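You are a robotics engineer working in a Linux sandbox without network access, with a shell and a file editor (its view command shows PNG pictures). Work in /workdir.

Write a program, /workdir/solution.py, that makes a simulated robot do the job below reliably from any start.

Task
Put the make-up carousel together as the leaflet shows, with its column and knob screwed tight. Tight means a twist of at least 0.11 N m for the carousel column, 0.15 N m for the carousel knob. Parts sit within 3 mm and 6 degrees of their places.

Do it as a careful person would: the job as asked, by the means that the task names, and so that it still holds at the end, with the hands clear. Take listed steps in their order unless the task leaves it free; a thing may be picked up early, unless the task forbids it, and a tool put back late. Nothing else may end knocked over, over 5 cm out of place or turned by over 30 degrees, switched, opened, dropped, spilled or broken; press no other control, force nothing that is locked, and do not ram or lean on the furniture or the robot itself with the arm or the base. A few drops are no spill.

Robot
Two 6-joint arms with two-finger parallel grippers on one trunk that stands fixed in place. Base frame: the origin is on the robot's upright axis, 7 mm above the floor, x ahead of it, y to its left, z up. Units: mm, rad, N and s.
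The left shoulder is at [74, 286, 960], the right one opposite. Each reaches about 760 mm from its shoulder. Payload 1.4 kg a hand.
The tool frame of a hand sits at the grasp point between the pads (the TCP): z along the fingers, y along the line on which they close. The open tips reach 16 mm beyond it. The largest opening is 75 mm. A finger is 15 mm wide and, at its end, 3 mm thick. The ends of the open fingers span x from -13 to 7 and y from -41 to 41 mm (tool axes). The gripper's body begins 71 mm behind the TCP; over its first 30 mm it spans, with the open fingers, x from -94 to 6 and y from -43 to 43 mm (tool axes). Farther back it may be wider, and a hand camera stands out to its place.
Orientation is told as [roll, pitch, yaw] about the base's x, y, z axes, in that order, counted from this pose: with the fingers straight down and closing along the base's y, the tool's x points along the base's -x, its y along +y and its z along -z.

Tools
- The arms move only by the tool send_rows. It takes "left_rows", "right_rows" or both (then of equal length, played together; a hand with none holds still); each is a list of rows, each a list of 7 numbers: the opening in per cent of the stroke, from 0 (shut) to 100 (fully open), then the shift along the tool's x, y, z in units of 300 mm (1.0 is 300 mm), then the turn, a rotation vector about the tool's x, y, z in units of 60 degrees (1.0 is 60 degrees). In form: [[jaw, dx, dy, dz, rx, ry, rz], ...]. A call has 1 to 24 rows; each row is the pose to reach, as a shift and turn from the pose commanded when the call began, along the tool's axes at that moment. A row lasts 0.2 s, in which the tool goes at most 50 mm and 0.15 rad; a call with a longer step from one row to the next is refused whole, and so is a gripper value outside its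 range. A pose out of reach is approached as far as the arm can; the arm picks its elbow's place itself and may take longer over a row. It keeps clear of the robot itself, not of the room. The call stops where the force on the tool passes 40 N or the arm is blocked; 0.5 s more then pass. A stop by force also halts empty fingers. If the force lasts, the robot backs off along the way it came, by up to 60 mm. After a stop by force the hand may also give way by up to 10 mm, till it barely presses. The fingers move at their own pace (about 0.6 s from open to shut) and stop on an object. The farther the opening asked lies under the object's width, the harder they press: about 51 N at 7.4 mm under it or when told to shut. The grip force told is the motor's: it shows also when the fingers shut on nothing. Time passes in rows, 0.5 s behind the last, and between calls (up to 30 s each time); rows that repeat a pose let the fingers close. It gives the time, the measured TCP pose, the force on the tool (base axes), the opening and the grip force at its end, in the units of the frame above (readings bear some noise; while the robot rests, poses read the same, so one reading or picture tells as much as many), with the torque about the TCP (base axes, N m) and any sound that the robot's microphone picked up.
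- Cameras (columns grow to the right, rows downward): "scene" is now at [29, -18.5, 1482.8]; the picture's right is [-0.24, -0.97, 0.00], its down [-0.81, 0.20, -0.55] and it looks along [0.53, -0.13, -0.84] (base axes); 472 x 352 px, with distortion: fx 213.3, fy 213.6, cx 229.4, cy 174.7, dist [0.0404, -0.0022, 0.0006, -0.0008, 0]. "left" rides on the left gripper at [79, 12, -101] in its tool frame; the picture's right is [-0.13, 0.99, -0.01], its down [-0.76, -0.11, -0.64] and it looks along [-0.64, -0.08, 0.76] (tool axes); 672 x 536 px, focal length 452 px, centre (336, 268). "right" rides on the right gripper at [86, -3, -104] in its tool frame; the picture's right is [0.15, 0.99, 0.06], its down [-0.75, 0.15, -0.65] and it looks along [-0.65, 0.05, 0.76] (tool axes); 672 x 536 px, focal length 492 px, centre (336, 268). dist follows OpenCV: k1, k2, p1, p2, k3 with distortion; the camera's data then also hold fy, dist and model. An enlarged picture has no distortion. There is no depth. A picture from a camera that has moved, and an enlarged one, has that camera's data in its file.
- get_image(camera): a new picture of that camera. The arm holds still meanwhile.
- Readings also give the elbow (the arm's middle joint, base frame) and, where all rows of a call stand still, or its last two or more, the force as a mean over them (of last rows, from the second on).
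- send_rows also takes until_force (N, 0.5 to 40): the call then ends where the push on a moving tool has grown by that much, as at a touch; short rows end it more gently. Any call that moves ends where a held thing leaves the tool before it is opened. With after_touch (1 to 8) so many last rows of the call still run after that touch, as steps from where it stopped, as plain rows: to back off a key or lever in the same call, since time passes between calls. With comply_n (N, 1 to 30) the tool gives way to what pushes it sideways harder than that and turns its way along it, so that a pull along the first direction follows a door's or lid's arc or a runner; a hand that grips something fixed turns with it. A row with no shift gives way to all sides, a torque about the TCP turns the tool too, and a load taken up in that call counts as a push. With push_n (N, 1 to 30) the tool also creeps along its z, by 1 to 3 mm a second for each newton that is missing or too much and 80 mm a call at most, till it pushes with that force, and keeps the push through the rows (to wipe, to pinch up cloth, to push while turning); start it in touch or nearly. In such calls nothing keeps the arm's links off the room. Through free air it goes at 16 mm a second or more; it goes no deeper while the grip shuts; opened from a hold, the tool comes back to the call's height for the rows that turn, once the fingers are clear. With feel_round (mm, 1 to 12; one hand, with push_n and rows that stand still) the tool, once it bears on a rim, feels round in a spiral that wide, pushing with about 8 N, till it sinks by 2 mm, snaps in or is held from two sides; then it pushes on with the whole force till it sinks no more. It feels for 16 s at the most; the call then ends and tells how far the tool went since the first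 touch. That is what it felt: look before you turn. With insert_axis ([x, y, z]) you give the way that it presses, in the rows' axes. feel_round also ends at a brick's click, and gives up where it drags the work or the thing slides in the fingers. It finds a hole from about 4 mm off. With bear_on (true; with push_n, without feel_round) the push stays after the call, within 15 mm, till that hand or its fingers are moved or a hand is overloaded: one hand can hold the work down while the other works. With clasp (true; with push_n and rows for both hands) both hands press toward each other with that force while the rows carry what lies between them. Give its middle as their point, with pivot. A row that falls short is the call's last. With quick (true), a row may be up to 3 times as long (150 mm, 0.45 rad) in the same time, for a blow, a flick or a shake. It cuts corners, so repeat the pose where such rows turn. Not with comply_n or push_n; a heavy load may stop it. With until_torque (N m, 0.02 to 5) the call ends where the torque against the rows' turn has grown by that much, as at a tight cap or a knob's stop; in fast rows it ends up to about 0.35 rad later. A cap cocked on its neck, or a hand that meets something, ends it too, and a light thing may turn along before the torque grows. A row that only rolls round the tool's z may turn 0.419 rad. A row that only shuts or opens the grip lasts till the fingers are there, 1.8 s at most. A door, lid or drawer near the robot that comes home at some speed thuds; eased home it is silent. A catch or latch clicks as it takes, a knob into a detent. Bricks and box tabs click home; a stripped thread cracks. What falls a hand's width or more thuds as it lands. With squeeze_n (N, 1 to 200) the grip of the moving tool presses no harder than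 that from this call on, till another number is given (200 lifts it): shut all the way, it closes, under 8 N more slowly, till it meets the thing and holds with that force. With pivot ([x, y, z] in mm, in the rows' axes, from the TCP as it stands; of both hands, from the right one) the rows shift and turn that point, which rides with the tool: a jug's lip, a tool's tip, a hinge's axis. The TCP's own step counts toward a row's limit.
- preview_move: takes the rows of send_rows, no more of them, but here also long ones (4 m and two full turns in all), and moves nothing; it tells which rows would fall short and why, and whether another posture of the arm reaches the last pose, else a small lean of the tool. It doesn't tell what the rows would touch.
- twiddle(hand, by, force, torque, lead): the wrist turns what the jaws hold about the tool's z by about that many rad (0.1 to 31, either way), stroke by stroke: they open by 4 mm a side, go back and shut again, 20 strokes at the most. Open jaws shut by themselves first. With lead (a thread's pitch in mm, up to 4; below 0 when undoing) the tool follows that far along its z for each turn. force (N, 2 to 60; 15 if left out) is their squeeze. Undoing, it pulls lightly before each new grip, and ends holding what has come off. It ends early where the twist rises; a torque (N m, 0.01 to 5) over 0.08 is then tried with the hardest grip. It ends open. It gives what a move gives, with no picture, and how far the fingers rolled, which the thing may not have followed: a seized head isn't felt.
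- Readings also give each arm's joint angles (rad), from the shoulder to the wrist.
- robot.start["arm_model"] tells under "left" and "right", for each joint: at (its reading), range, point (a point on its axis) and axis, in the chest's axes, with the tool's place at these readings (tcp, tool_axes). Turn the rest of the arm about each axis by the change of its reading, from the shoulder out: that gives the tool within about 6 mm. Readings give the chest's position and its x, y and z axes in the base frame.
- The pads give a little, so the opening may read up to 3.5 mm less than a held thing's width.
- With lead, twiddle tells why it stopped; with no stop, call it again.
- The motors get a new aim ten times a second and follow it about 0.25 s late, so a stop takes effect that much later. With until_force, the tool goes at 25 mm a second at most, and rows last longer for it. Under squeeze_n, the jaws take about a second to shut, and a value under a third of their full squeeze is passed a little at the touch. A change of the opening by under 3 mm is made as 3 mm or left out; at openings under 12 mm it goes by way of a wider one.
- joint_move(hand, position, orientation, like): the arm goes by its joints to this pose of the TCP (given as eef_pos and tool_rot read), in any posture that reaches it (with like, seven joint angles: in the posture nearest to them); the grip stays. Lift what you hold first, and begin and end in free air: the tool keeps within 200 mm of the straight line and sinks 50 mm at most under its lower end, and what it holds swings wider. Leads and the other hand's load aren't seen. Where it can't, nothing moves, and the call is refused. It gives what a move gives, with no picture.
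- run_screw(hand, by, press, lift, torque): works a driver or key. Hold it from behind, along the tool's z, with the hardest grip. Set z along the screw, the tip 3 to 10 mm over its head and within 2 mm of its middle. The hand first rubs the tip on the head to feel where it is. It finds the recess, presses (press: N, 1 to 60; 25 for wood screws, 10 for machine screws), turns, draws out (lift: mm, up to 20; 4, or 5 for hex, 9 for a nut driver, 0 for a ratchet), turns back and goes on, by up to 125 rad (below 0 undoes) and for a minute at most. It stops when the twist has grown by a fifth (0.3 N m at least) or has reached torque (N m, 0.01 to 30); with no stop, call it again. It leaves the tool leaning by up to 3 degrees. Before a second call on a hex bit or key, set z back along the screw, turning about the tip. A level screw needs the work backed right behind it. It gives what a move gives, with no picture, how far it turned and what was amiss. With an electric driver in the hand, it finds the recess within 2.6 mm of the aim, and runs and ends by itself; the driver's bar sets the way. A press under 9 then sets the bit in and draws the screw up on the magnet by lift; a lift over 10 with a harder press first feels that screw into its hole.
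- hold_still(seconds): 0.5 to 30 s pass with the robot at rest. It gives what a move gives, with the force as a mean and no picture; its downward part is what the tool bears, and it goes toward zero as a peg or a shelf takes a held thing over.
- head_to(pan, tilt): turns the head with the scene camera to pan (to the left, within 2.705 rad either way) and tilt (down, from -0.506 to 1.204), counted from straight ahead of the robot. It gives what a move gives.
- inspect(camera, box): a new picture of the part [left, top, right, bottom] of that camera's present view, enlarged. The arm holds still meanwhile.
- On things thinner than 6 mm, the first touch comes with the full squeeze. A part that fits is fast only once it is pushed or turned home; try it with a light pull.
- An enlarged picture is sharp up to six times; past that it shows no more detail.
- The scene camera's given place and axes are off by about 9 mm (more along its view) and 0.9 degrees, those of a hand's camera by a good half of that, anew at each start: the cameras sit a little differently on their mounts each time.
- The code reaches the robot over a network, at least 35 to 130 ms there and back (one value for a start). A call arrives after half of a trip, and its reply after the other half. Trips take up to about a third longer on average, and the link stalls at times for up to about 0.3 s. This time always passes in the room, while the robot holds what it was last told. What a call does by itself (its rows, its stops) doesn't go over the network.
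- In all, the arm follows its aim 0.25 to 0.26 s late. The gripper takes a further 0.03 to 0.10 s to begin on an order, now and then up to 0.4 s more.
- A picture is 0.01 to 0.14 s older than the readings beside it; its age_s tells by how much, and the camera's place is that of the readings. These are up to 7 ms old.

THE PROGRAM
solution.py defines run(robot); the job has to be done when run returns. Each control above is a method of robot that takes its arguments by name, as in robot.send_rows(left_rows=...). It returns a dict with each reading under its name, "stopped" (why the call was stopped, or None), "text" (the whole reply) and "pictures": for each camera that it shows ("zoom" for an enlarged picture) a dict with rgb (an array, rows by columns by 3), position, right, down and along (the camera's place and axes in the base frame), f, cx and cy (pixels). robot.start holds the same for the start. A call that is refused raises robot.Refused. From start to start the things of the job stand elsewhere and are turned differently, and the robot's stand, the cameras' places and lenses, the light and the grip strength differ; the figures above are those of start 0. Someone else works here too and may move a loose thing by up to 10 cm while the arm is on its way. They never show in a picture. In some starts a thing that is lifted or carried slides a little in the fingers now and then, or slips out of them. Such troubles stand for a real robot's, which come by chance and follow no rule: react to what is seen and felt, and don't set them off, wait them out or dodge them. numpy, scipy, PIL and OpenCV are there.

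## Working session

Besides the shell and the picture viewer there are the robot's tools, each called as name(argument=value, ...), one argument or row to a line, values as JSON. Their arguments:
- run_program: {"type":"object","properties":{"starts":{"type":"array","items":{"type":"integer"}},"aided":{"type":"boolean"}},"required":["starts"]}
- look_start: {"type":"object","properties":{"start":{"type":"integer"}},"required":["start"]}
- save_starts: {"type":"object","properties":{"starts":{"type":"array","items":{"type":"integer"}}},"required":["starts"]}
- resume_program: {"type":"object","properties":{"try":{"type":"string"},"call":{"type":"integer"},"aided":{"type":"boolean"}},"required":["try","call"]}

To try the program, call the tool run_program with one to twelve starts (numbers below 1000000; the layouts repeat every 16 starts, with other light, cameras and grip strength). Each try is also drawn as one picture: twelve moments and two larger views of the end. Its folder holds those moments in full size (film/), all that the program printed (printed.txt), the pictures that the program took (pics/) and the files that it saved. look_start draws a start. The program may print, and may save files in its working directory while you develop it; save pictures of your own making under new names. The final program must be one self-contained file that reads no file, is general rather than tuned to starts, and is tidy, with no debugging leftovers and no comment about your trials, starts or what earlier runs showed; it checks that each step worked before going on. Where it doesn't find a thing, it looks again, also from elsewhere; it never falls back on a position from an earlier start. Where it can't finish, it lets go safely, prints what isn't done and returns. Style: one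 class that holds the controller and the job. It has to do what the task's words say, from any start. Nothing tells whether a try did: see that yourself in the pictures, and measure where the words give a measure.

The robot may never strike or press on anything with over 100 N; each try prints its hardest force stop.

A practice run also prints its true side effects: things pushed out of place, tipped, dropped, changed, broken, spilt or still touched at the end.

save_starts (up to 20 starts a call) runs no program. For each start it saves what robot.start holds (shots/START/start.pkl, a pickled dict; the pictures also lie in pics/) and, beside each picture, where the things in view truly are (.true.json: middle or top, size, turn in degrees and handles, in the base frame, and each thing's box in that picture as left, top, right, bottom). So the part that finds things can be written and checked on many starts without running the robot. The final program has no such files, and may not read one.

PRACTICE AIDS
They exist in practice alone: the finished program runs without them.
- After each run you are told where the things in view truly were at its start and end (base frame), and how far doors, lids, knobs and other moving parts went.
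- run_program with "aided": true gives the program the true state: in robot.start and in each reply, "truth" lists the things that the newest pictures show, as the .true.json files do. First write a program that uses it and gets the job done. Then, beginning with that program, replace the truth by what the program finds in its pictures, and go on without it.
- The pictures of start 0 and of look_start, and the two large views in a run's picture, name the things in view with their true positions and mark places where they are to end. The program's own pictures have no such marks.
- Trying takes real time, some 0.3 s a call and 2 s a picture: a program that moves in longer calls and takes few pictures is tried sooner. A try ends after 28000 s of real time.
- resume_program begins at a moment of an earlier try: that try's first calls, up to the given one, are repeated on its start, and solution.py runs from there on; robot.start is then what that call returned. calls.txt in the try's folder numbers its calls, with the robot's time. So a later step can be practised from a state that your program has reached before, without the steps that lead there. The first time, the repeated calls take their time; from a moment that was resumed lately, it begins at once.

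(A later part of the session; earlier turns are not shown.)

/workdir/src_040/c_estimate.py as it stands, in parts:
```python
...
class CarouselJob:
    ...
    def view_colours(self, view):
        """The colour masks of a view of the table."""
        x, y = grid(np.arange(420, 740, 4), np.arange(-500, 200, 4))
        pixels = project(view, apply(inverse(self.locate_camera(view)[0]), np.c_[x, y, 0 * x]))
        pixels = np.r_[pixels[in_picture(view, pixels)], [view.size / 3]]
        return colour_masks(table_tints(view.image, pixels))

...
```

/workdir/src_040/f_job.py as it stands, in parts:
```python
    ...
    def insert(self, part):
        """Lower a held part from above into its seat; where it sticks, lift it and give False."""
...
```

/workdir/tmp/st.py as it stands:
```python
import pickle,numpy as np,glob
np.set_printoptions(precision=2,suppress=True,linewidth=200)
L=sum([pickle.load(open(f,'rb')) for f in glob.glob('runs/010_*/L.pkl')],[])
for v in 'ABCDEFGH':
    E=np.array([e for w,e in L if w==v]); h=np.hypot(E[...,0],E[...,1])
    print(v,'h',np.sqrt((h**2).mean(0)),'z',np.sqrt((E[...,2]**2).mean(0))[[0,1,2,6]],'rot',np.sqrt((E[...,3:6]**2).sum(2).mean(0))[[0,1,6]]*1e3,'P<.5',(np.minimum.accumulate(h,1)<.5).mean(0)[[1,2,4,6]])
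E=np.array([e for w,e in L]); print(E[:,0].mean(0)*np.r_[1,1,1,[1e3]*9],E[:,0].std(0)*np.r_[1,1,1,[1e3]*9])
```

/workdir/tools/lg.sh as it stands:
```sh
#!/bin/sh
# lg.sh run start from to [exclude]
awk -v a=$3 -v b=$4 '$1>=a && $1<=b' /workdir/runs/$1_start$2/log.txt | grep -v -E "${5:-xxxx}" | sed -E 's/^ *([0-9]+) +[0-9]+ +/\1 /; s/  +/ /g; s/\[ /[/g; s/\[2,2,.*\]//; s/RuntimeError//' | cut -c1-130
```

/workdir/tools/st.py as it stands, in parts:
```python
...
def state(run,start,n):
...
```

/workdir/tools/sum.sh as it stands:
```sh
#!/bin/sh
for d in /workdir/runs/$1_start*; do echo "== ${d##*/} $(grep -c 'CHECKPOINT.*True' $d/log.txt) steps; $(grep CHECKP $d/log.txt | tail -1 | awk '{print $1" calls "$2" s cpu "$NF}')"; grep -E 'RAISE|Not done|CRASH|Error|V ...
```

run_program(
  starts=[109,110,111,112,113,114,115,116,117,118,119,123],
  aided=true,
)

```text
start 109: the program ran to its end; ended at 1456 s after 1146 calls; force stops 0; side effects: none; picture: runs/042_start109/film.png
truly, at the start (base frame, mm): carousel foot middle [624.0, -129.0, 768.0], turned 154.0 degrees; ball ring middle [484.0, -98.0, 749.0], turned 78.0 degrees; lower carousel tier middle [664.0, 157.0, 768.0], turned 28.0 degrees; carousel divider middle [362.0, -252.0, 777.0], turned -4.0 degrees; carousel divider middle [352.0, -302.0, 777.0], turned 171.0 degrees; carousel divider middle [358.0, -336.0, 777.0], turned 169.0 degrees; carousel divider middle [355.0, -357.0, 777.0], turned 176.0 degrees; carousel divider middle [333.0, -379.0, 777.0], turned -179.0 degrees; carousel divider middle [350.0, -427.0, 777.0], turned -4.0 degrees; upper carousel tier middle [568.0, -357.0, 753.0], turned -29.0 degrees; brush cup middle [518.0, 5.0, 774.0], turned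 -75.0 degrees; brush cup middle [411.0, 163.0, 774.0], turned -144.0 degrees; brush cup middle [464.0, 221.0, 774.0], turned -86.0 degrees; carousel column middle [429.0, -190.0, 759.0], turned 0.0 degrees; carousel knob middle [435.0, 289.0, 757.0], turned 142.0 degrees; divider holder middle [356.0, -340.0, 754.0], turned -94.0 degrees
truly, at the end (base frame, mm): lower carousel tier middle [413.0, -128.0, 794.0], turned 25.0 degrees; carousel divider middle [464.0, -104.0, 799.0], turned 25.0 degrees; carousel divider middle [366.0, -95.0, 799.0], turned 145.0 degrees; carousel divider middle [362.0, -152.0, 799.0], turned -154.0 degrees; carousel divider middle [409.0, -185.0, 799.0], turned -95.0 degrees; carousel divider middle [418.0, -71.0, 799.0], turned 86.0 degrees; upper carousel tier middle [414.0, -128.0, 904.0], turned 24.0 degrees; brush cup middle [385.0, -168.0, 929.0], turned -81.0 degrees; brush cup middle [461.0, -134.0, 929.0], turned 160.0 degrees; brush cup middle [394.0, -85.0, 929.0], turned -31.0 degrees; carousel knob middle [413.0, -128.0, 926.0], turned 2.0 degrees; pink gift box right front ear middle [314.0, -687.0, 745.0], turned to -0.0 degrees (shut 90.0, open 0.0); boxed mascara middle [407.0, -516.0, 753.0], turned -25.0 degrees; pink gift box right side middle [296.0, -793.0, 745.0], turned to 0.0 degrees (shut 90.0, open 0.0); pink gift box inner wall middle [434.0, -649.0, 745.0], turned to -0.0 degrees (shut 90.0, open 0.0); pink gift box wall top middle [429.0, -677.0, 745.0], turned to -0.0 degrees (shut 90.0, open 0.0)
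truly, parts that move: pink gift box right front ear turns from 90 (shut) to 0 (open) degrees: -0 at the start, -0 to -0 on the way, -0 at the end; pink gift box right side turns from 90 (shut) to 0 (open) degrees: 0 at the start, 0 to 0 on the way, 0 at the end; pink gift box inner wall turns from 90 (shut) to 0 (open) degrees: -0 at the start, -0 to -0 on the way, -0 at the end; pink gift box wall top turns from 90 (shut) to 0 (open) degrees: -0 at the start, -0 to -0 on the way, -0 at the end

start 110: the program ran to its end; ended at 1750 s after 1207 calls; force stops 0; side effects: none; picture: runs/042_start110/film.png
truly, at the start (base frame, mm): carousel foot middle [560.0, 164.0, 753.0], turned -12.0 degrees; ball ring middle [477.0, 16.0, 736.0], turned 5.0 degrees; lower carousel tier middle [498.0, 441.0, 753.0], turned 95.0 degrees; carousel divider middle [486.0, -101.0, 761.0], turned -148.0 degrees; carousel divider middle [498.0, -127.0, 761.0], turned -145.0 degrees; carousel divider middle [487.0, -170.0, 761.0], turned -149.0 degrees; carousel divider middle [527.0, -206.0, 761.0], turned -149.0 degrees; carousel divider middle [548.0, -235.0, 761.0], turned -155.0 degrees; carousel divider middle [564.0, -249.0, 761.0], turned 32.0 degrees; upper carousel tier middle [679.0, -76.0, 740.0], turned 170.0 degrees; brush cup middle [361.0, 213.0, 759.0], turned 153.0 degrees; brush cup middle [297.0, 353.0, 759.0], turned 172.0 degrees; brush cup middle [338.0, 454.0, 759.0], turned -16.0 degrees; carousel column middle [392.0, -45.0, 743.0], turned -164.0 degrees; carousel knob middle [563.0, 284.0, 743.0], turned 167.0 degrees; pink gift box right front ear middle [579.0, -509.0, 732.0], turned to -0.0 degrees (shut 90.0, open 0.0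)
truly, at the end (base frame, mm): lower carousel tier middle [424.0, 93.0, 776.0], turned 24.0 degrees; carousel divider middle [418.0, 42.0, 781.0], turned -96.0 degrees; carousel divider middle [376.0, 72.0, 781.0], turned -156.0 degrees; carousel divider middle [382.0, 123.0, 781.0], turned 144.0 degrees; carousel divider middle [429.0, 144.0, 781.0], turned -96.0 degrees; carousel divider middle [465.0, 62.0, 781.0], turned -36.0 degrees; upper carousel tier middle [424.0, 93.0, 877.0], turned -95.0 degrees; brush cup middle [405.0, 132.0, 900.0], turned 164.0 degrees; brush cup middle [297.0, 353.0, 759.0], turned 172.0 degrees; brush cup middle [338.0, 454.0, 759.0], turned -16.0 degrees; carousel knob middle [424.0, 93.0, 896.0], turned 172.0 degrees; bamboo tray middle [182.0, 823.0, 747.0], turned -31.0 degrees
truly, parts that move: pink gift box right front ear turns from 90 (shut) to 0 (open) degrees: -0 at the start, -0 to -0 on the way, -0 at the end

start 111: the program ran to its end; ended at 1312 s after 986 calls; force stops 0; side effects: none; picture: runs/042_start111/film.png
truly, at the start (base frame, mm): carousel foot middle [569.0, -68.0, 771.0], turned 163.0 degrees; ball ring middle [341.0, -261.0, 753.0], turned 75.0 degrees; lower carousel tier middle [629.0, 177.0, 771.0], turned 3.0 degrees; carousel divider middle [435.0, -290.0, 780.0], turned -19.0 degrees; carousel divider middle [440.0, -312.0, 780.0], turned 156.0 degrees; carousel divider middle [409.0, -361.0, 780.0], turned 165.0 degrees; carousel divider middle [396.0, -375.0, 780.0], turned 163.0 degrees; carousel divider middle [373.0, -426.0, 780.0], turned 166.0 degrees; carousel divider middle [380.0, -448.0, 780.0], turned -19.0 degrees; upper carousel tier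 middle [578.0, -357.0, 757.0], turned -157.0 degrees; brush cup middle [505.0, 308.0, 777.0], turned 57.0 degrees; brush cup middle [431.0, 56.0, 777.0], turned 111.0 degrees; brush cup middle [591.0, 57.0, 777.0], turned -34.0 degrees; carousel column middle [532.0, -178.0, 762.0], turned 160.0 degrees; carousel knob middle [400.0, -58.0, 761.0], turned 13.0 degrees; boxed mascara middle [364.0, -522.0, 757.0], turned -29.0 degrees
truly, at the end (base frame, mm): lower carousel tier middle [413.0, -115.0, 796.0], turned -33.0 degrees; carousel divider middle [365.0, -140.0, 801.0], turned -153.0 degrees; carousel divider middle [416.0, -61.0, 801.0], turned -92.0 degrees; carousel divider middle [411.0, -169.0, 801.0], turned -93.0 degrees; carousel divider middle [368.0, -85.0, 801.0], turned 147.0 degrees; upper carousel tier middle [414.0, -115.0, 901.0], turned -93.0 degrees; brush cup middle [392.0, -74.0, 925.0], turned -51.0 degrees; brush cup middle [390.0, -155.0, 925.0], turned 167.0 degrees; brush cup middle [460.0, -117.0, 925.0], turned 8.0 degrees; carousel knob middle [413.0, -115.0, 922.0], turned 2.0 degrees; pink gift box right front ear middle [301.0, -648.0, 749.0], turned to -0.0 degrees (shut 90.0, open 0.0); boxed mascara middle [364.0, -522.0, 757.0], turned -29.0 degrees; pink gift box right side middle [279.0, -753.0, 749.0], turned to 0.0 degrees (shut 90.0, open 0.0); pink gift box inner wall middle [422.0, -615.0, 749.0], turned to -0.0 degrees (shut 90.0, open 0.0); pink gift box wall top middle [417.0, -643.0, 749.0], turned to -0.0 degrees (shut 90.0, open 0.0); pink gift box front wall middle [411.0, -672.0, 749.0], turned to -0.0 degrees (shut 90.0, open 0.0)
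truly, parts that move: pink gift box right front ear turns from 90 (shut) to 0 (open) degrees: -0 at the start, -0 to -0 on the way, -0 at the end; pink gift box right side turns from 90 (shut) to 0 (open) degrees: 0 at the start, 0 to 0 on the way, 0 at the end; pink gift box inner wall turns from 90 (shut) to 0 (open) degrees: -0 at the start, -0 to -0 on the way, -0 at the end; pink gift box wall top turns from 90 (shut) to 0 (open) degrees: -0 at the start, -0 to -0 on the way, -0 at the end; pink gift box front wall turns from 90 (shut) to 0 (open) degrees: -0 at the start, -0 to -0 on the way, -0 at the end

start 112: the program ran to its end; ended at 1470 s after 1040 calls; force stops 0; side effects: none; picture: runs/042_start112/film.png
truly, at the start (base frame, mm): carousel foot middle [601.0, -100.0, 759.0], turned -175.0 degrees; ball ring middle [451.0, -197.0, 739.0], turned 116.0 degrees; lower carousel tier middle [639.0, 126.0, 759.0], turned 135.0 degrees; carousel divider middle [396.0, -267.0, 769.0], turned 165.0 degrees; carousel divider middle [401.0, -326.0, 769.0], turned 161.0 degrees; carousel divider middle [392.0, -351.0, 769.0], turned 167.0 degrees; carousel divider middle [390.0, -373.0, 769.0], turned 159.0 degrees; carousel divider middle [375.0, -421.0, 769.0], turned 167.0 degrees; carousel divider middle [368.0, -445.0, 769.0], turned 158.0 degrees; upper carousel tier middle [632.0, -409.0, 744.0], turned -130.0 degrees; brush cup middle [476.0, -48.0, 765.0], turned -19.0 degrees; brush cup middle [422.0, 77.0, 765.0], turned -4.0 degrees; brush cup middle [440.0, 255.0, 765.0], turned -122.0 degrees; carousel column middle [598.0, -259.0, 749.0], turned -162.0 degrees; carousel knob middle [423.0, 18.0, 748.0], turned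 19.0 degrees; divider holder middle [388.0, -368.0, 745.0], turned -103.0 degrees
truly, at the end (base frame, mm): lower carousel tier middle [436.0, -113.0, 786.0], turned 86.0 degrees; carousel divider middle [384.0, -139.0, 791.0], turned -154.0 degrees; carousel divider middle [440.0, -54.0, 791.0], turned -93.0 degrees; carousel divider middle [433.0, -172.0, 791.0], turned -94.0 degrees; carousel divider middle [387.0, -80.0, 791.0], turned 146.0 degrees; upper carousel tier middle [435.0, -114.0, 901.0], turned -156.0 degrees; brush cup middle [456.0, -159.0, 926.0], turned 112.0 degrees; brush cup middle [385.0, -108.0, 926.0], turned -25.0 degrees; brush cup middle [464.0, -73.0, 926.0], turned 105.0 degrees; carousel knob middle [436.0, -113.0, 923.0], turned 20.0 degrees; pink gift box right front ear middle [362.0, -744.0, 735.0], turned to -0.0 degrees (shut 90.0, open 0.0); bamboo tray middle [447.0, 643.0, 749.0], turned -51.0 degrees; boxed mascara middle [450.0, -611.0, 743.0], turned -6.0 degrees; divider holder middle [388.0, -368.0, 745.0], turned -103.0 degrees; pink gift box right side middle [351.0, -851.0, 735.0], turned to 0.0 degrees (shut 90.0, open 0.0); pink gift box inner wall middle [479.0, -698.0, 735.0], turned to -0.0 degrees (shut 90.0, open 0.0)
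truly, parts that move: pink gift box right front ear turns from 90 (shut) to 0 (open) degrees: -0 at the start, -0 to -0 on the way, -0 at the end; pink gift box right side turns from 90 (shut) to 0 (open) degrees: 0 at the start, 0 to 0 on the way, 0 at the end; pink gift box inner wall turns from 90 (shut) to 0 (open) degrees: -0 at the start, -0 to -0 on the way, -0 at the end

start 113: the program ran to its end; ended at 1487 s after 1139 calls; force stops 0; side effects: none; picture: runs/042_start113/film.png
truly, at the start (base frame, mm): carousel foot middle [661.0, -243.0, 761.0], turned -126.0 degrees; ball ring middle [475.0, -212.0, 741.0], turned -7.0 degrees; lower carousel tier middle [736.0, -22.0, 761.0], turned -45.0 degrees; carousel divider middle [394.0, -397.0, 771.0], turned 18.0 degrees; carousel divider middle [405.0, -432.0, 771.0], turned 18.0 degrees; carousel divider middle [416.0, -466.0, 771.0], turned 18.0 degrees; carousel divider middle [424.0, -486.0, 771.0], turned -155.0 degrees; carousel divider middle [449.0, -547.0, 771.0], turned -167.0 degrees; carousel divider middle [461.0, -580.0, 771.0], turned -150.0 degrees; upper carousel tier middle [661.0, -488.0, 746.0], turned 175.0 degrees; brush cup middle [495.0, -18.0, 767.0], turned 115.0 degrees; brush cup middle [552.0, 4.0, 767.0], turned 70.0 degrees; brush cup middle [538.0, 95.0, 767.0], turned -62.0 degrees; carousel column middle [471.0, -89.0, 751.0], turned 121.0 degrees; carousel knob middle [582.0, 145.0, 750.0], turned 128.0 degrees; boxed mascara middle [401.0, -634.0, 746.0], turned -38.0 degrees
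truly, at the end (base frame, mm): lower carousel tier middle [495.0, -54.0, 788.0], turned -34.0 degrees; carousel divider middle [445.0, -20.0, 793.0], turned -34.0 degrees; carousel divider middle [499.0, 5.0, 793.0], turned 86.0 degrees; carousel divider middle [491.0, -113.0, 793.0], turned -94.0 degrees; carousel divider middle [442.0, -80.0, 793.0], turned -154.0 degrees; upper carousel tier middle [494.0, -54.0, 903.0], turned -155.0 degrees; brush cup middle [443.0, -50.0, 929.0], turned -129.0 degrees; brush cup middle [515.0, -99.0, 929.0], turned 60.0 degrees; brush cup middle [523.0, -13.0, 929.0], turned -54.0 degrees; carousel knob middle [495.0, -54.0, 925.0], turned 95.0 degrees; boxed mascara middle [401.0, -634.0, 746.0], turned -38.0 degrees; divider holder middle [420.0, -480.0, 747.0], turned -72.0 degrees; pink gift box right front ear middle [305.0, -798.0, 737.0], turned to -0.0 degrees (shut 90.0, open 0.0); pink gift box inner wall middle [427.0, -769.0, 737.0], turned to -0.0 degrees (shut 90.0, open 0.0); pink gift box wall top middle [420.0, -796.0, 737.0], turned to -0.0 degrees (shut 90.0, open 0.0); pink gift box right side middle [280.0, -903.0, 737.0], turned to 0.0 degrees (shut 90.0, open 0.0)
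truly, parts that move: pink gift box right front ear turns from 90 (shut) to 0 (open) degrees: -0 at the start, -0 to -0 on the way, -0 at the end; pink gift box inner wall turns from 90 (shut) to 0 (open) degrees: -0 at the start, -0 to -0 on the way, -0 at the end; pink gift box wall top turns from 90 (shut) to 0 (open) degrees: -0 at the start, -0 to -0 on the way, -0 at the end; pink gift box right side turns from 90 (shut) to 0 (open) degrees: 0 at the start, 0 to 0 on the way, 0 at the end

start 114: the program ran to its end; ended at 1292 s after 967 calls; force stops 0; side effects: none; picture: runs/042_start114/film.png
truly, at the start (base frame, mm): carousel foot middle [461.0, -151.0, 767.0], turned 79.0 degrees; ball ring middle [481.0, -508.0, 749.0], turned 175.0 degrees; lower carousel tier middle [718.0, -5.0, 767.0], turned 172.0 degrees; carousel divider middle [462.0, -337.0, 775.0], turned 143.0 degrees; carousel divider middle [430.0, -351.0, 775.0], turned 137.0 degrees; carousel divider middle [446.0, -392.0, 775.0], turned 163.0 degrees; carousel divider middle [420.0, -423.0, 775.0], turned 156.0 degrees; carousel divider middle [377.0, -434.0, 775.0], turned 146.0 degrees; carousel divider middle [383.0, -473.0, 775.0], turned 145.0 degrees; upper carousel tier middle [632.0, -348.0, 753.0], turned 124.0 degrees; brush cup middle [473.0, 228.0, 772.0], turned 115.0 degrees; brush cup middle [582.0, 19.0, 772.0], turned -142.0 degrees; brush cup middle [585.0, 204.0, 772.0], turned -152.0 degrees; carousel column middle [558.0, 146.0, 758.0], turned 10.0 degrees; carousel knob middle [445.0, -26.0, 757.0], turned -133.0 degrees; divider holder middle [416.0, -415.0, 754.0], turned -122.0 degrees
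truly, at the end (base frame, mm): lower carousel tier middle [444.0, -108.0, 790.0], turned -97.0 degrees; carousel divider middle [451.0, -56.0, 795.0], turned -97.0 degrees; carousel divider middle [438.0, -160.0, 795.0], turned -97.0 degrees; carousel divider middle [396.0, -129.0, 795.0], turned -157.0 degrees; carousel divider middle [402.0, -77.0, 795.0], turned 143.0 degrees; upper carousel tier middle [444.0, -108.0, 893.0], turned -95.0 degrees; brush cup middle [426.0, -68.0, 916.0], turned 169.0 degrees; brush cup middle [418.0, -144.0, 916.0], turned -144.0 degrees; brush cup middle [488.0, -112.0, 916.0], turned 120.0 degrees; carousel knob middle [444.0, -108.0, 913.0], turned 31.0 degrees; pink gift box right front ear middle [330.0, -747.0, 745.0], turned to -0.0 degrees (shut 90.0, open 0.0); boxed mascara middle [441.0, -576.0, 755.0], turned 1.0 degrees; divider holder middle [415.0, -415.0, 754.0], turned -122.0 degrees; pink gift box inner wall middle [451.0, -711.0, 745.0], turned to -0.0 degrees (shut 90.0, open 0.0); pink gift box right side middle [311.0, -853.0, 745.0], turned to 0.0 degrees (shut 90.0, open 0.0); pink gift box wall top middle [446.0, -739.0, 745.0], turned to -0.0 degrees (shut 90.0, open 0.0)
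truly, parts that move: pink gift box inner wall turns from 90 (shut) to 0 (open) degrees: -0 at the start, -0 to -0 on the way, -0 at the end; pink gift box right front ear turns from 90 (shut) to 0 (open) degrees: -0 at the start, -0 to -0 on the way, -0 at the end; pink gift box right side turns from 90 (shut) to 0 (open) degrees: 0 at the start, 0 to 0 on the way, 0 at the end; pink gift box wall top turns from 90 (shut) to 0 (open) degrees: -0 at the start, -0 to -0 on the way, -0 at the end

start 115: the program ran to its end; ended at 1484 s after 1111 calls; force stops 0; side effects: none; picture: runs/042_start115/film.png
truly, at the start (base frame, mm): carousel foot middle [509.0, -73.0, 769.0], turned 44.0 degrees; ball ring middle [504.0, -256.0, 751.0], turned -180.0 degrees; lower carousel tier middle [590.0, 285.0, 769.0], turned -83.0 degrees; carousel divider middle [364.0, -214.0, 778.0], turned 0.0 degrees; carousel divider middle [378.0, -235.0, 778.0], turned -179.0 degrees; carousel divider middle [360.0, -260.0, 778.0], turned -177.0 degrees; carousel divider middle [361.0, -286.0, 778.0], turned -5.0 degrees; carousel divider middle [368.0, -344.0, 778.0], turned -177.0 degrees; carousel divider middle [372.0, -379.0, 778.0], turned 172.0 degrees; upper carousel tier middle [708.0, -316.0, 755.0], turned -25.0 degrees; brush cup middle [374.0, 274.0, 775.0], turned 3.0 degrees; brush cup middle [450.0, 119.0, 775.0], turned 42.0 degrees; brush cup middle [439.0, 359.0, 775.0], turned -117.0 degrees; carousel column middle [693.0, 6.0, 760.0], turned 86.0 degrees; carousel knob middle [392.0, 96.0, 759.0], turned -12.0 degrees; divider holder middle [379.0, -284.0, 756.0], turned -89.0 degrees
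truly, at the end (base frame, mm): lower carousel tier middle [411.0, -75.0, 793.0], turned -157.0 degrees; carousel divider middle [368.0, -43.0, 798.0], turned 143.0 degrees; carousel divider middle [417.0, -22.0, 798.0], turned -96.0 degrees; carousel divider middle [405.0, -128.0, 798.0], turned 83.0 degrees; carousel divider middle [362.0, -97.0, 798.0], turned -157.0 degrees; upper carousel tier middle [411.0, -74.0, 897.0], turned 83.0 degrees; brush cup middle [365.0, -68.0, 921.0], turned 26.0 degrees; brush cup middle [438.0, -38.0, 921.0], turned 80.0 degrees; brush cup middle [429.0, -116.0, 921.0], turned 130.0 degrees; carousel knob middle [411.0, -75.0, 918.0], turned -156.0 degrees; pink gift box right front ear middle [370.0, -637.0, 747.0], turned to -0.0 degrees (shut 90.0, open 0.0); pink gift box right side middle [361.0, -744.0, 747.0], turned to 0.0 degrees (shut 90.0, open 0.0); boxed mascara middle [434.0, -462.0, 756.0], turned -32.0 degrees; bamboo tray middle [417.0, 752.0, 763.0], turned -49.0 degrees; pink gift box inner wall middle [485.0, -588.0, 747.0], turned to -0.0 degrees (shut 90.0, open 0.0); pink gift box wall top middle [483.0, -616.0, 747.0], turned to -0.0 degrees (shut 90.0, open 0.0)
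truly, parts that move: pink gift box right front ear turns from 90 (shut) to 0 (open) degrees: -0 at the start, -0 to -0 on the way, -0 at the end; pink gift box right side turns from 90 (shut) to 0 (open) degrees: 0 at the start, 0 to 0 on the way, 0 at the end; pink gift box inner wall turns from 90 (shut) to 0 (open) degrees: -0 at the start, -0 to -0 on the way, -0 at the end; pink gift box wall top turns from 90 (shut) to 0 (open) degrees: -0 at the start, -0 to -0 on the way, -0 at the end

start 116: the program ran to its end; ended at 1358 s after 1047 calls; force stops 0; side effects: none; picture: runs/042_start116/film.png
truly, at the start (base frame, mm): carousel foot middle [605.0, 53.0, 755.0], turned 85.0 degrees; ball ring middle [435.0, 123.0, 737.0], turned 119.0 degrees; lower carousel tier middle [562.0, 310.0, 755.0], turned -38.0 degrees; carousel divider middle [463.0, -171.0, 764.0], turned -159.0 degrees; carousel divider middle [486.0, -205.0, 764.0], turned -154.0 degrees; carousel divider middle [502.0, -230.0, 764.0], turned -157.0 degrees; carousel divider middle [510.0, -258.0, 764.0], turned -162.0 degrees; carousel divider middle [505.0, -302.0, 764.0], turned -164.0 degrees; carousel divider middle [530.0, -325.0, 764.0], turned -163.0 degrees; upper carousel tier middle [732.0, -175.0, 742.0], turned -132.0 degrees; brush cup middle [415.0, 202.0, 761.0], turned 166.0 degrees; brush cup middle [359.0, 390.0, 761.0], turned -112.0 degrees; brush cup middle [370.0, 458.0, 761.0], turned -2.0 degrees; carousel column middle [429.0, -78.0, 746.0], turned -11.0 degrees; carousel knob middle [432.0, 59.0, 745.0], turned -97.0 degrees; pink gift box right front ear middle [526.0, -538.0, 733.0], turned to -0.0 degrees (shut 90.0, open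 0.0)
truly, at the end (base frame, mm): lower carousel tier middle [457.0, -26.0, 780.0], turned 26.0 degrees; carousel divider middle [409.0, -50.0, 784.0], turned -154.0 degrees; carousel divider middle [460.0, 28.0, 784.0], turned -93.0 degrees; carousel divider middle [413.0, 4.0, 784.0], turned 146.0 degrees; carousel divider middle [453.0, -80.0, 784.0], turned -94.0 degrees; upper carousel tier middle [457.0, -26.0, 884.0], turned -34.0 degrees; brush cup middle [411.0, -23.0, 908.0], turned -139.0 degrees; brush cup middle [482.0, 12.0, 908.0], turned -101.0 degrees; brush cup middle [477.0, -66.0, 908.0], turned 174.0 degrees; carousel knob middle [457.0, -26.0, 904.0], turned -172.0 degrees; bamboo tray middle [284.0, 830.0, 749.0], turned -37.0 degrees; pink gift box right front ear middle [526.0, -538.0, 733.0], turned to -0.0 degrees (shut 90.0, open 0.0)
truly, parts that move: pink gift box right front ear turns from 90 (shut) to 0 (open) degrees: -0 at the start, -0 to -0 on the way, -0 at the end

start 117: the program ran to its end; ended at 1382 s after 997 calls; force stops 0; side effects: none; picture: runs/042_start117/film.png
truly, at the start (base frame, mm): carousel foot middle [524.0, 145.0, 764.0], turned -95.0 degrees; ball ring middle [410.0, 78.0, 745.0], turned -147.0 degrees; lower carousel tier middle [571.0, 388.0, 764.0], turned 5.0 degrees; carousel divider middle [444.0, -117.0, 773.0], turned 9.0 degrees; carousel divider middle [437.0, -163.0, 773.0], turned 178.0 degrees; carousel divider middle [455.0, -185.0, 773.0], turned -171.0 degrees; carousel divider middle [437.0, -206.0, 773.0], turned -178.0 degrees; carousel divider middle [465.0, -252.0, 773.0], turned -171.0 degrees; carousel divider middle [446.0, -271.0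, 773.0], turned -172.0 degrees; upper carousel tier middle [644.0, -82.0, 750.0], turned 176.0 degrees; brush cup middle [695.0, 95.0, 770.0], turned 24.0 degrees; brush cup middle [371.0, 197.0, 770.0], turned -68.0 degrees; brush cup middle [416.0, 265.0, 770.0], turned -59.0 degrees; carousel column middle [682.0, 214.0, 755.0], turned 141.0 degrees; carousel knob middle [516.0, -42.0, 754.0], turned 7.0 degrees; pink gift box right front ear middle [539.0, -543.0, 741.0], turned to -0.0 degrees (shut 90.0, open 0.0)
truly, at the end (base frame, mm): lower carousel tier middle [434.0, 59.0, 789.0], turned -155.0 degrees; carousel divider middle [388.0, 90.0, 794.0], turned -35.0 degrees; carousel divider middle [438.0, 114.0, 794.0], turned -95.0 degrees; carousel divider middle [384.0, 35.0, 794.0], turned -155.0 degrees; carousel divider middle [429.0, 3.0, 794.0], turned -94.0 degrees; upper carousel tier middle [435.0, 59.0, 898.0], turned -154.0 degrees; brush cup middle [454.0, 16.0, 922.0], turned 19.0 degrees; brush cup middle [387.0, 62.0, 922.0], turned -148.0 degrees; brush cup middle [461.0, 98.0, 922.0], turned 41.0 degrees; carousel knob middle [434.0, 59.0, 919.0], turned -136.0 degrees; bamboo tray middle [242.0, 814.0, 757.0], turned -35.0 degrees; pink gift box right front ear middle [539.0, -543.0, 741.0], turned to -0.0 degrees (shut 90.0, open 0.0)
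truly, parts that move: pink gift box right front ear turns from 90 (shut) to 0 (open) degrees: -0 at the start, -0 to -0 on the way, -0 at the end

start 118: the program ran to its end; ended at 1483 s after 1089 calls; force stops 0; side effects: none; picture: runs/042_start118/film.png
truly, at the start (base frame, mm): carousel foot middle [530.0, -2.0, 757.0], turned -29.0 degrees; ball ring middle [728.0, 77.0, 737.0], turned 0.0 degrees; lower carousel tier middle [646.0, 286.0, 757.0], turned -75.0 degrees; carousel divider middle [468.0, -185.0, 767.0], turned 177.0 degrees; carousel divider middle [449.0, -222.0, 767.0], turned -178.0 degrees; carousel divider middle [441.0, -271.0, 767.0], turned 175.0 degrees; carousel divider middle [436.0, -293.0, 767.0], turned 178.0 degrees; carousel divider middle [430.0, -353.0, 767.0], turned 175.0 degrees; carousel divider middle [431.0, -380.0, 767.0], turned -5.0 degrees; upper carousel tier middle [741.0, -314.0, 742.0], turned 117.0 degrees; brush cup middle [452.0, 310.0, 763.0], turned 91.0 degrees; brush cup middle [470.0, 225.0, 763.0], turned 162.0 degrees; brush cup middle [397.0, 395.0, 763.0], turned 123.0 degrees; carousel column middle [653.0, -145.0, 747.0], turned -1.0 degrees; carousel knob middle [378.0, 122.0, 746.0], turned -45.0 degrees; divider holder middle [439.0, -289.0, 743.0], turned -95.0 degrees
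truly, at the end (base frame, mm): lower carousel tier middle [439.0, -58.0, 784.0], turned -94.0 degrees; carousel divider middle [386.0, -84.0, 789.0], turned -154.0 degrees; carousel divider middle [443.0, 1.0, 789.0], turned -93.0 degrees; carousel divider middle [435.0, -118.0, 789.0], turned -94.0 degrees; carousel divider middle [390.0, -25.0, 789.0], turned 146.0 degrees; upper carousel tier middle [439.0, -57.0, 900.0], turned -154.0 degrees; brush cup middle [461.0, -103.0, 926.0], turned -18.0 degrees; brush cup middle [388.0, -54.0, 926.0], turned -134.0 degrees; brush cup middle [467.0, -15.0, 926.0], turned 134.0 degrees; carousel knob middle [439.0, -58.0, 923.0], turned 175.0 degrees; pink gift box right front ear middle [439.0, -617.0, 732.0], turned to -0.0 degrees (shut 90.0, open 0.0); bamboo tray middle [367.0, 771.0, 747.0], turned -44.0 degrees; pink gift box right side middle [440.0, -724.0, 732.0], turned to 0.0 degrees (shut 90.0, open 0.0); boxed mascara middle [492.0, -422.0, 741.0], turned 35.0 degrees
truly, parts that move: pink gift box right front ear turns from 90 (shut) to 0 (open) degrees: -0 at the start, -0 to -0 on the way, -0 at the end; pink gift box right side turns from 90 (shut) to 0 (open) degrees: 0 at the start, 0 to 0 on the way, 0 at the end

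start 119: the program ran to its end; ended at 1362 s after 1028 calls; force stops 0; side effects: none; picture: runs/042_start119/film.png
truly, at the start (base frame, mm): carousel foot middle [675.0, -159.0, 766.0], turned 88.0 degrees; ball ring middle [449.0, -200.0, 747.0], turned -110.0 degrees; lower carousel tier middle [643.0, 90.0, 766.0], turned -92.0 degrees; carousel divider middle [448.0, -298.0, 776.0], turned 167.0 degrees; carousel divider middle [430.0, -344.0, 776.0], turned 178.0 degrees; carousel divider middle [432.0, -367.0, 776.0], turned 167.0 degrees; carousel divider middle [422.0, -387.0, 776.0], turned 170.0 degrees; carousel divider middle [416.0, -421.0, 776.0], turned -9.0 degrees; carousel divider middle [409.0, -471.0, 776.0], turned -13.0 degrees; upper carousel tier middle [597.0, -381.0, 752.0], turned -3.0 degrees; brush cup middle [565.0, 200.0, 772.0], turned 25.0 degrees; brush cup middle [471.0, 54.0, 772.0], turned 27.0 degrees; brush cup middle [406.0, 108.0, 772.0], turned -128.0 degrees; carousel column middle [469.0, -115.0, 757.0], turned -71.0 degrees; carousel knob middle [479.0, 138.0, 755.0], turned -154.0 degrees; bamboo tray middle [425.0, 607.0, 758.0], turned -47.0 degrees
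truly, at the end (base frame, mm): lower carousel tier middle [469.0, -79.0, 792.0], turned -94.0 degrees; carousel divider middle [473.0, -22.0, 798.0], turned -94.0 degrees; carousel divider middle [422.0, -47.0, 798.0], turned 146.0 degrees; carousel divider middle [464.0, -137.0, 798.0], turned -94.0 degrees; carousel divider middle [417.0, -104.0, 798.0], turned 26.0 degrees; upper carousel tier middle [470.0, -79.0, 904.0], turned -35.0 degrees; brush cup middle [490.0, -124.0, 929.0], turned 66.0 degrees; brush cup middle [498.0, -39.0, 929.0], turned 81.0 degrees; brush cup middle [420.0, -75.0, 929.0], turned -118.0 degrees; carousel knob middle [469.0, -79.0, 926.0], turned 62.0 degrees; bamboo tray middle [425.0, 607.0, 758.0], turned -47.0 degrees; boxed mascara middle [446.0, -599.0, 751.0], turned -52.0 degrees; hair towel middle [206.0, 870.0, 774.0], its own corners [[87.0, 906.0, 744.0], [221.0, 879.0, 744.0], [262.0, 777.0, 744.0], [165.0, 965.0, 745.0]], 18% lying open; divider holder middle [428.0, -384.0, 753.0], turned -103.0 degrees; pink gift box right front ear middle [435.0, -783.0, 743.0], turned to -0.0 degrees (shut 90.0, open 0.0)
truly, parts that move: pink gift box right front ear turns from 90 (shut) to 0 (open) degrees: -0 at the start, -0 to -0 on the way, -0 at the end

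start 123: the program ran to its end; ended at 1346 s after 1037 calls; force stops 0; side effects: none; picture: runs/042_start123/film.png
truly, at the start (base frame, mm): carousel foot middle [638.0, -33.0, 766.0], turned -80.0 degrees; ball ring middle [470.0, -156.0, 747.0], turned 55.0 degrees; lower carousel tier middle [634.0, 237.0, 766.0], turned -110.0 degrees; carousel divider middle [491.0, -220.0, 775.0], turned 19.0 degrees; carousel divider middle [479.0, -271.0, 775.0], turned -168.0 degrees; carousel divider middle [508.0, -307.0, 775.0], turned -163.0 degrees; carousel divider middle [526.0, -320.0, 775.0], turned -161.0 degrees; carousel divider middle [534.0, -341.0, 775.0], turned -170.0 degrees; carousel divider middle [567.0, -369.0, 775.0], turned -169.0 degrees; upper carousel tier middle [671.0, -259.0, 751.0], turned 154.0 degrees; brush cup middle [486.0, 287.0, 772.0], turned -33.0 degrees; brush cup middle [664.0, 89.0, 772.0], turned 175.0 degrees; brush cup middle [464.0, 97.0, 772.0], turned -39.0 degrees; carousel column middle [749.0, -47.0, 756.0], turned 64.0 degrees; carousel knob middle [472.0, -68.0, 755.0], turned 170.0 degrees; boxed mascara middle [509.0, -579.0, 751.0], turned 41.0 degrees
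truly, at the end (base frame, mm): lower carousel tier middle [499.0, -48.0, 792.0], turned -93.0 degrees; carousel divider middle [448.0, -74.0, 797.0], turned -153.0 degrees; carousel divider middle [502.0, 9.0, 797.0], turned -92.0 degrees; carousel divider middle [451.0, -17.0, 797.0], turned 147.0 degrees; carousel divider middle [496.0, -105.0, 797.0], turned -93.0 degrees; upper carousel tier middle [499.0, -49.0, 903.0], turned -154.0 degrees; brush cup middle [449.0, -45.0, 928.0], turned -127.0 degrees; brush cup middle [526.0, -8.0, 928.0], turned 99.0 degrees; brush cup middle [520.0, -93.0, 928.0], turned -6.0 degrees; carousel knob middle [499.0, -48.0, 925.0], turned 142.0 degrees; bamboo tray middle [432.0, 702.0, 758.0], turned -45.0 degrees; boxed mascara middle [509.0, -579.0, 751.0], turned 41.0 degrees; pink gift box right front ear middle [485.0, -686.0, 742.0], turned to -0.0 degrees (shut 90.0, open 0.0)
truly, parts that move: pink gift box right front ear turns from 90 (shut) to 0 (open) degrees: -0 at the start, -0 to -0 on the way, -0 at the end
```

```bash
cd /workdir; sh tools/sum.sh 042 120
```

```text
== 042_start109 19 steps; 1146 calls 1456 s cpu 90
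484 550 ('the right arm was stopped: stopped in row 1 (right hand): the held thing left the tool; the commanded pose is
== 042_start110 17 steps; 1207 calls 1750 s cpu 214
773 999 ("the knob isn't where it should be")
1085 1500 ("the cup isn't as it seemed")
2 1097 1512 ('the cup is out of reach')
2 1159 1674 ("the fingers don't get to the cup")
1196 1734 ('the cup is out of reach')
1207 1750 PRINT Not done: fitting the cup, fitting the cup.
== 042_start111 19 steps; 986 calls 1312 s cpu 76
== 042_start112 19 steps; 1040 calls 1470 s cpu 81
38 85 ('the right arm fell short')
== 042_start113 19 steps; 1139 calls 1486 s cpu 85
== 042_start114 19 steps; 967 calls 1291 s cpu 77
== 042_start115 19 steps; 1111 calls 1483 s cpu 78
336 421 ("the divider doesn't sit right")
== 042_start116 19 steps; 1047 calls 1358 s cpu 75
== 042_start117 19 steps; 997 calls 1381 s cpu 73
== 042_start118 19 steps; 1089 calls 1482 s cpu 75
148 227 ('the left arm was stopped: stopped in row 3 (left hand): the held thing left the tool; the commanded pose is n
== 042_start119 19 steps; 1028 calls 1362 s cpu 71
== 042_start123 19 steps; 1037 calls 1346 s cpu 76
```

```bash
cd /workdir && grep -a -E "found cup|look H .*cup.*cup|RAISE" runs/042_start110/log.txt | sed -E 's/^ *([0-9]+) +[0-9]+ +/\1 /; s/ (div|low|upp|hol|col|foo|rin|kno)[^ ]*//g; s/  +/ /g' | cut -c1-170 | head -50; sh tools/lg.sh 042 110 1040 1100 "settled|lift|offset|lowered" | cut -c1-150 | tail -32
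```

```text
48 look H cup79 cup59(1.3,0d)
730 look H cup71 cup!36
730 found cup [0, 1] 6s (1, [747.0, 335.0, 19.0], -0.03, True)
773 RAISE RuntimeError("the isn't where it should be")
780 look H cup67 cup60
780 found cup [0, 1, 2] 6s
1044 look H cup67 cup!33
1044 found cup [0, 1] 7s (1, [750.0, 336.0, 19.0], -0.03, True)
1085 found cup [0, 1] 3s (1, [818.0, 136.0, 18.0], 0.12, True)
1085 RAISE RuntimeError("the cup isn't as it seemed")
1095 look H cup83 cup54(2.1,5d)
1095 found cup [0, 1, 2] 6s (1, [750.0, 336.0, 19.0], -0.03, True)
1096 look H cup56(1.3,1d) cup91
1097 look H cup56 cup92
1097 RAISE RuntimeError('the cup is out of reach')
1103 look H cup83 cup60
1128 found cup [0, 1] 3s (1, [449.0, -220.0, 19.0], -0.02, True) (1, [461.0, -265.0, 19.0], -0.02, True)
1128 RAISE RuntimeError('the cup is out of reach')
1135 look H cup83 cup!9 cup!9
1135 found cup [0, 1, 2] 13s (1, [767.0, 286.0, 19.0], 0.02, True)
1159 RAISE RuntimeError("the fingers don't get to the cup")
1166 look H cup83 cup43(21.1,2d)
1181 RAISE RuntimeError("the fingers don't get to the cup")
1191 look H cup83 cup43(24.3,2d)
1191 found cup [0, 1, 2] 6s
1196 found cup [0, 1, 2] 4s (0, [303.0, 353.0, 28.0], 1.0, True) (0, [383.0, -51.0, 28.0], 1.0, False)
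1196 RAISE RuntimeError('the cup is out of reach')
1207 look H cup84 cup75(1.6,0d) cup!7
1072 look l 0.1 upp67 kno79 cup88
1072 check_seat cup left 0
1072 CHECKPOINT lay_on ('cup',) True cpu 116
1072 lay_on cup
1072 take cup #2
1072 examine cup
1073 look H 
1076 look l 0.0 cup!30
1079 look l 1.9 cup56(1.7,0d)
1081 look l 0.0 cup!31
1083 look H cup61
1083 search cup
1085 look l 0.3 low72 div51 div57 upp67 kno70 cup84
1085 found cup [0, 1] 3s (1, [818.0, 136.0, 18.0], 0.12, True)
1085 RAISE ("the cup isn't as it seemed")
1085 PRINT Trouble: the cup isn't as it seemed.
1085 recover
1085 withdraw left
1088 survey
1095 look H low70 div!41 div60 div47 upp74 kno78 cup83 cup54(2.1,5d) hol51
1095 found cup [0, 1, 2] 6s (1, [750.0, 336.0, 19.0], -0.03, True)
1095 lay_on cup
1095 take cup #2
1095 examine cup
1096 look H cup56(1.3,1d) cup91
1097 look H cup56 cup92
1097 tow cup
1097 search cup
1097 RAISE ('the cup is out of reach')
1097 PRINT Trouble: the cup is out of reach.
1097 recover
1097 survey
```

```bash
cd /workdir && grep -a "found" runs/042_start110/log.txt | head -16 | cut -c1-220; python - <<'P'
import sys; sys.path.insert(0,'/workdir/tools')
from st import *
j,v=state(42,110,1095)
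a=cv2.imread('/workdir/runs/042_start110/o1095.jpg'); a=cv2.resize(a,(1100,550))
c=j.view_colours(v); m=np.dstack([c['pale'],c['table'],c['lit']])*255; m=cv2.resize(m.astype(np.uint8),(1100,550))
cv2.imwrite('/workdir/tmp/a.png',np.vstack([a,m]))
P
```

```text
 730  938   found cup [0, 1] 6s (1, [747.0, 335.0, 19.0], -0.03, True)
 780 1003   found cup [0, 1, 2] 6s
 780 1003   found knob [0, 1, 2] 2s (0, [499.0, 224.0, 13.0], 0.0, False)
1044 1434   found cup [0, 1] 7s (1, [750.0, 336.0, 19.0], -0.03, True)
1085 1500     found cup [0, 1] 3s (1, [818.0, 136.0, 18.0], 0.12, True)
1095 1512   found cup [0, 1, 2] 6s (1, [750.0, 336.0, 19.0], -0.03, True)
1128 1602     found cup [0, 1] 3s (1, [449.0, -220.0, 19.0], -0.02, True) (1, [461.0, -265.0, 19.0], -0.02, True)
1135 1611   found cup [0, 1, 2] 13s (1, [767.0, 286.0, 19.0], 0.02, True)
1191 1712   found cup [0, 1, 2] 6s
1196 1734     found cup [0, 1, 2] 4s (0, [303.0, 353.0, 28.0], 1.0, True) (0, [383.0, -51.0, 28.0], 1.0, False)
```

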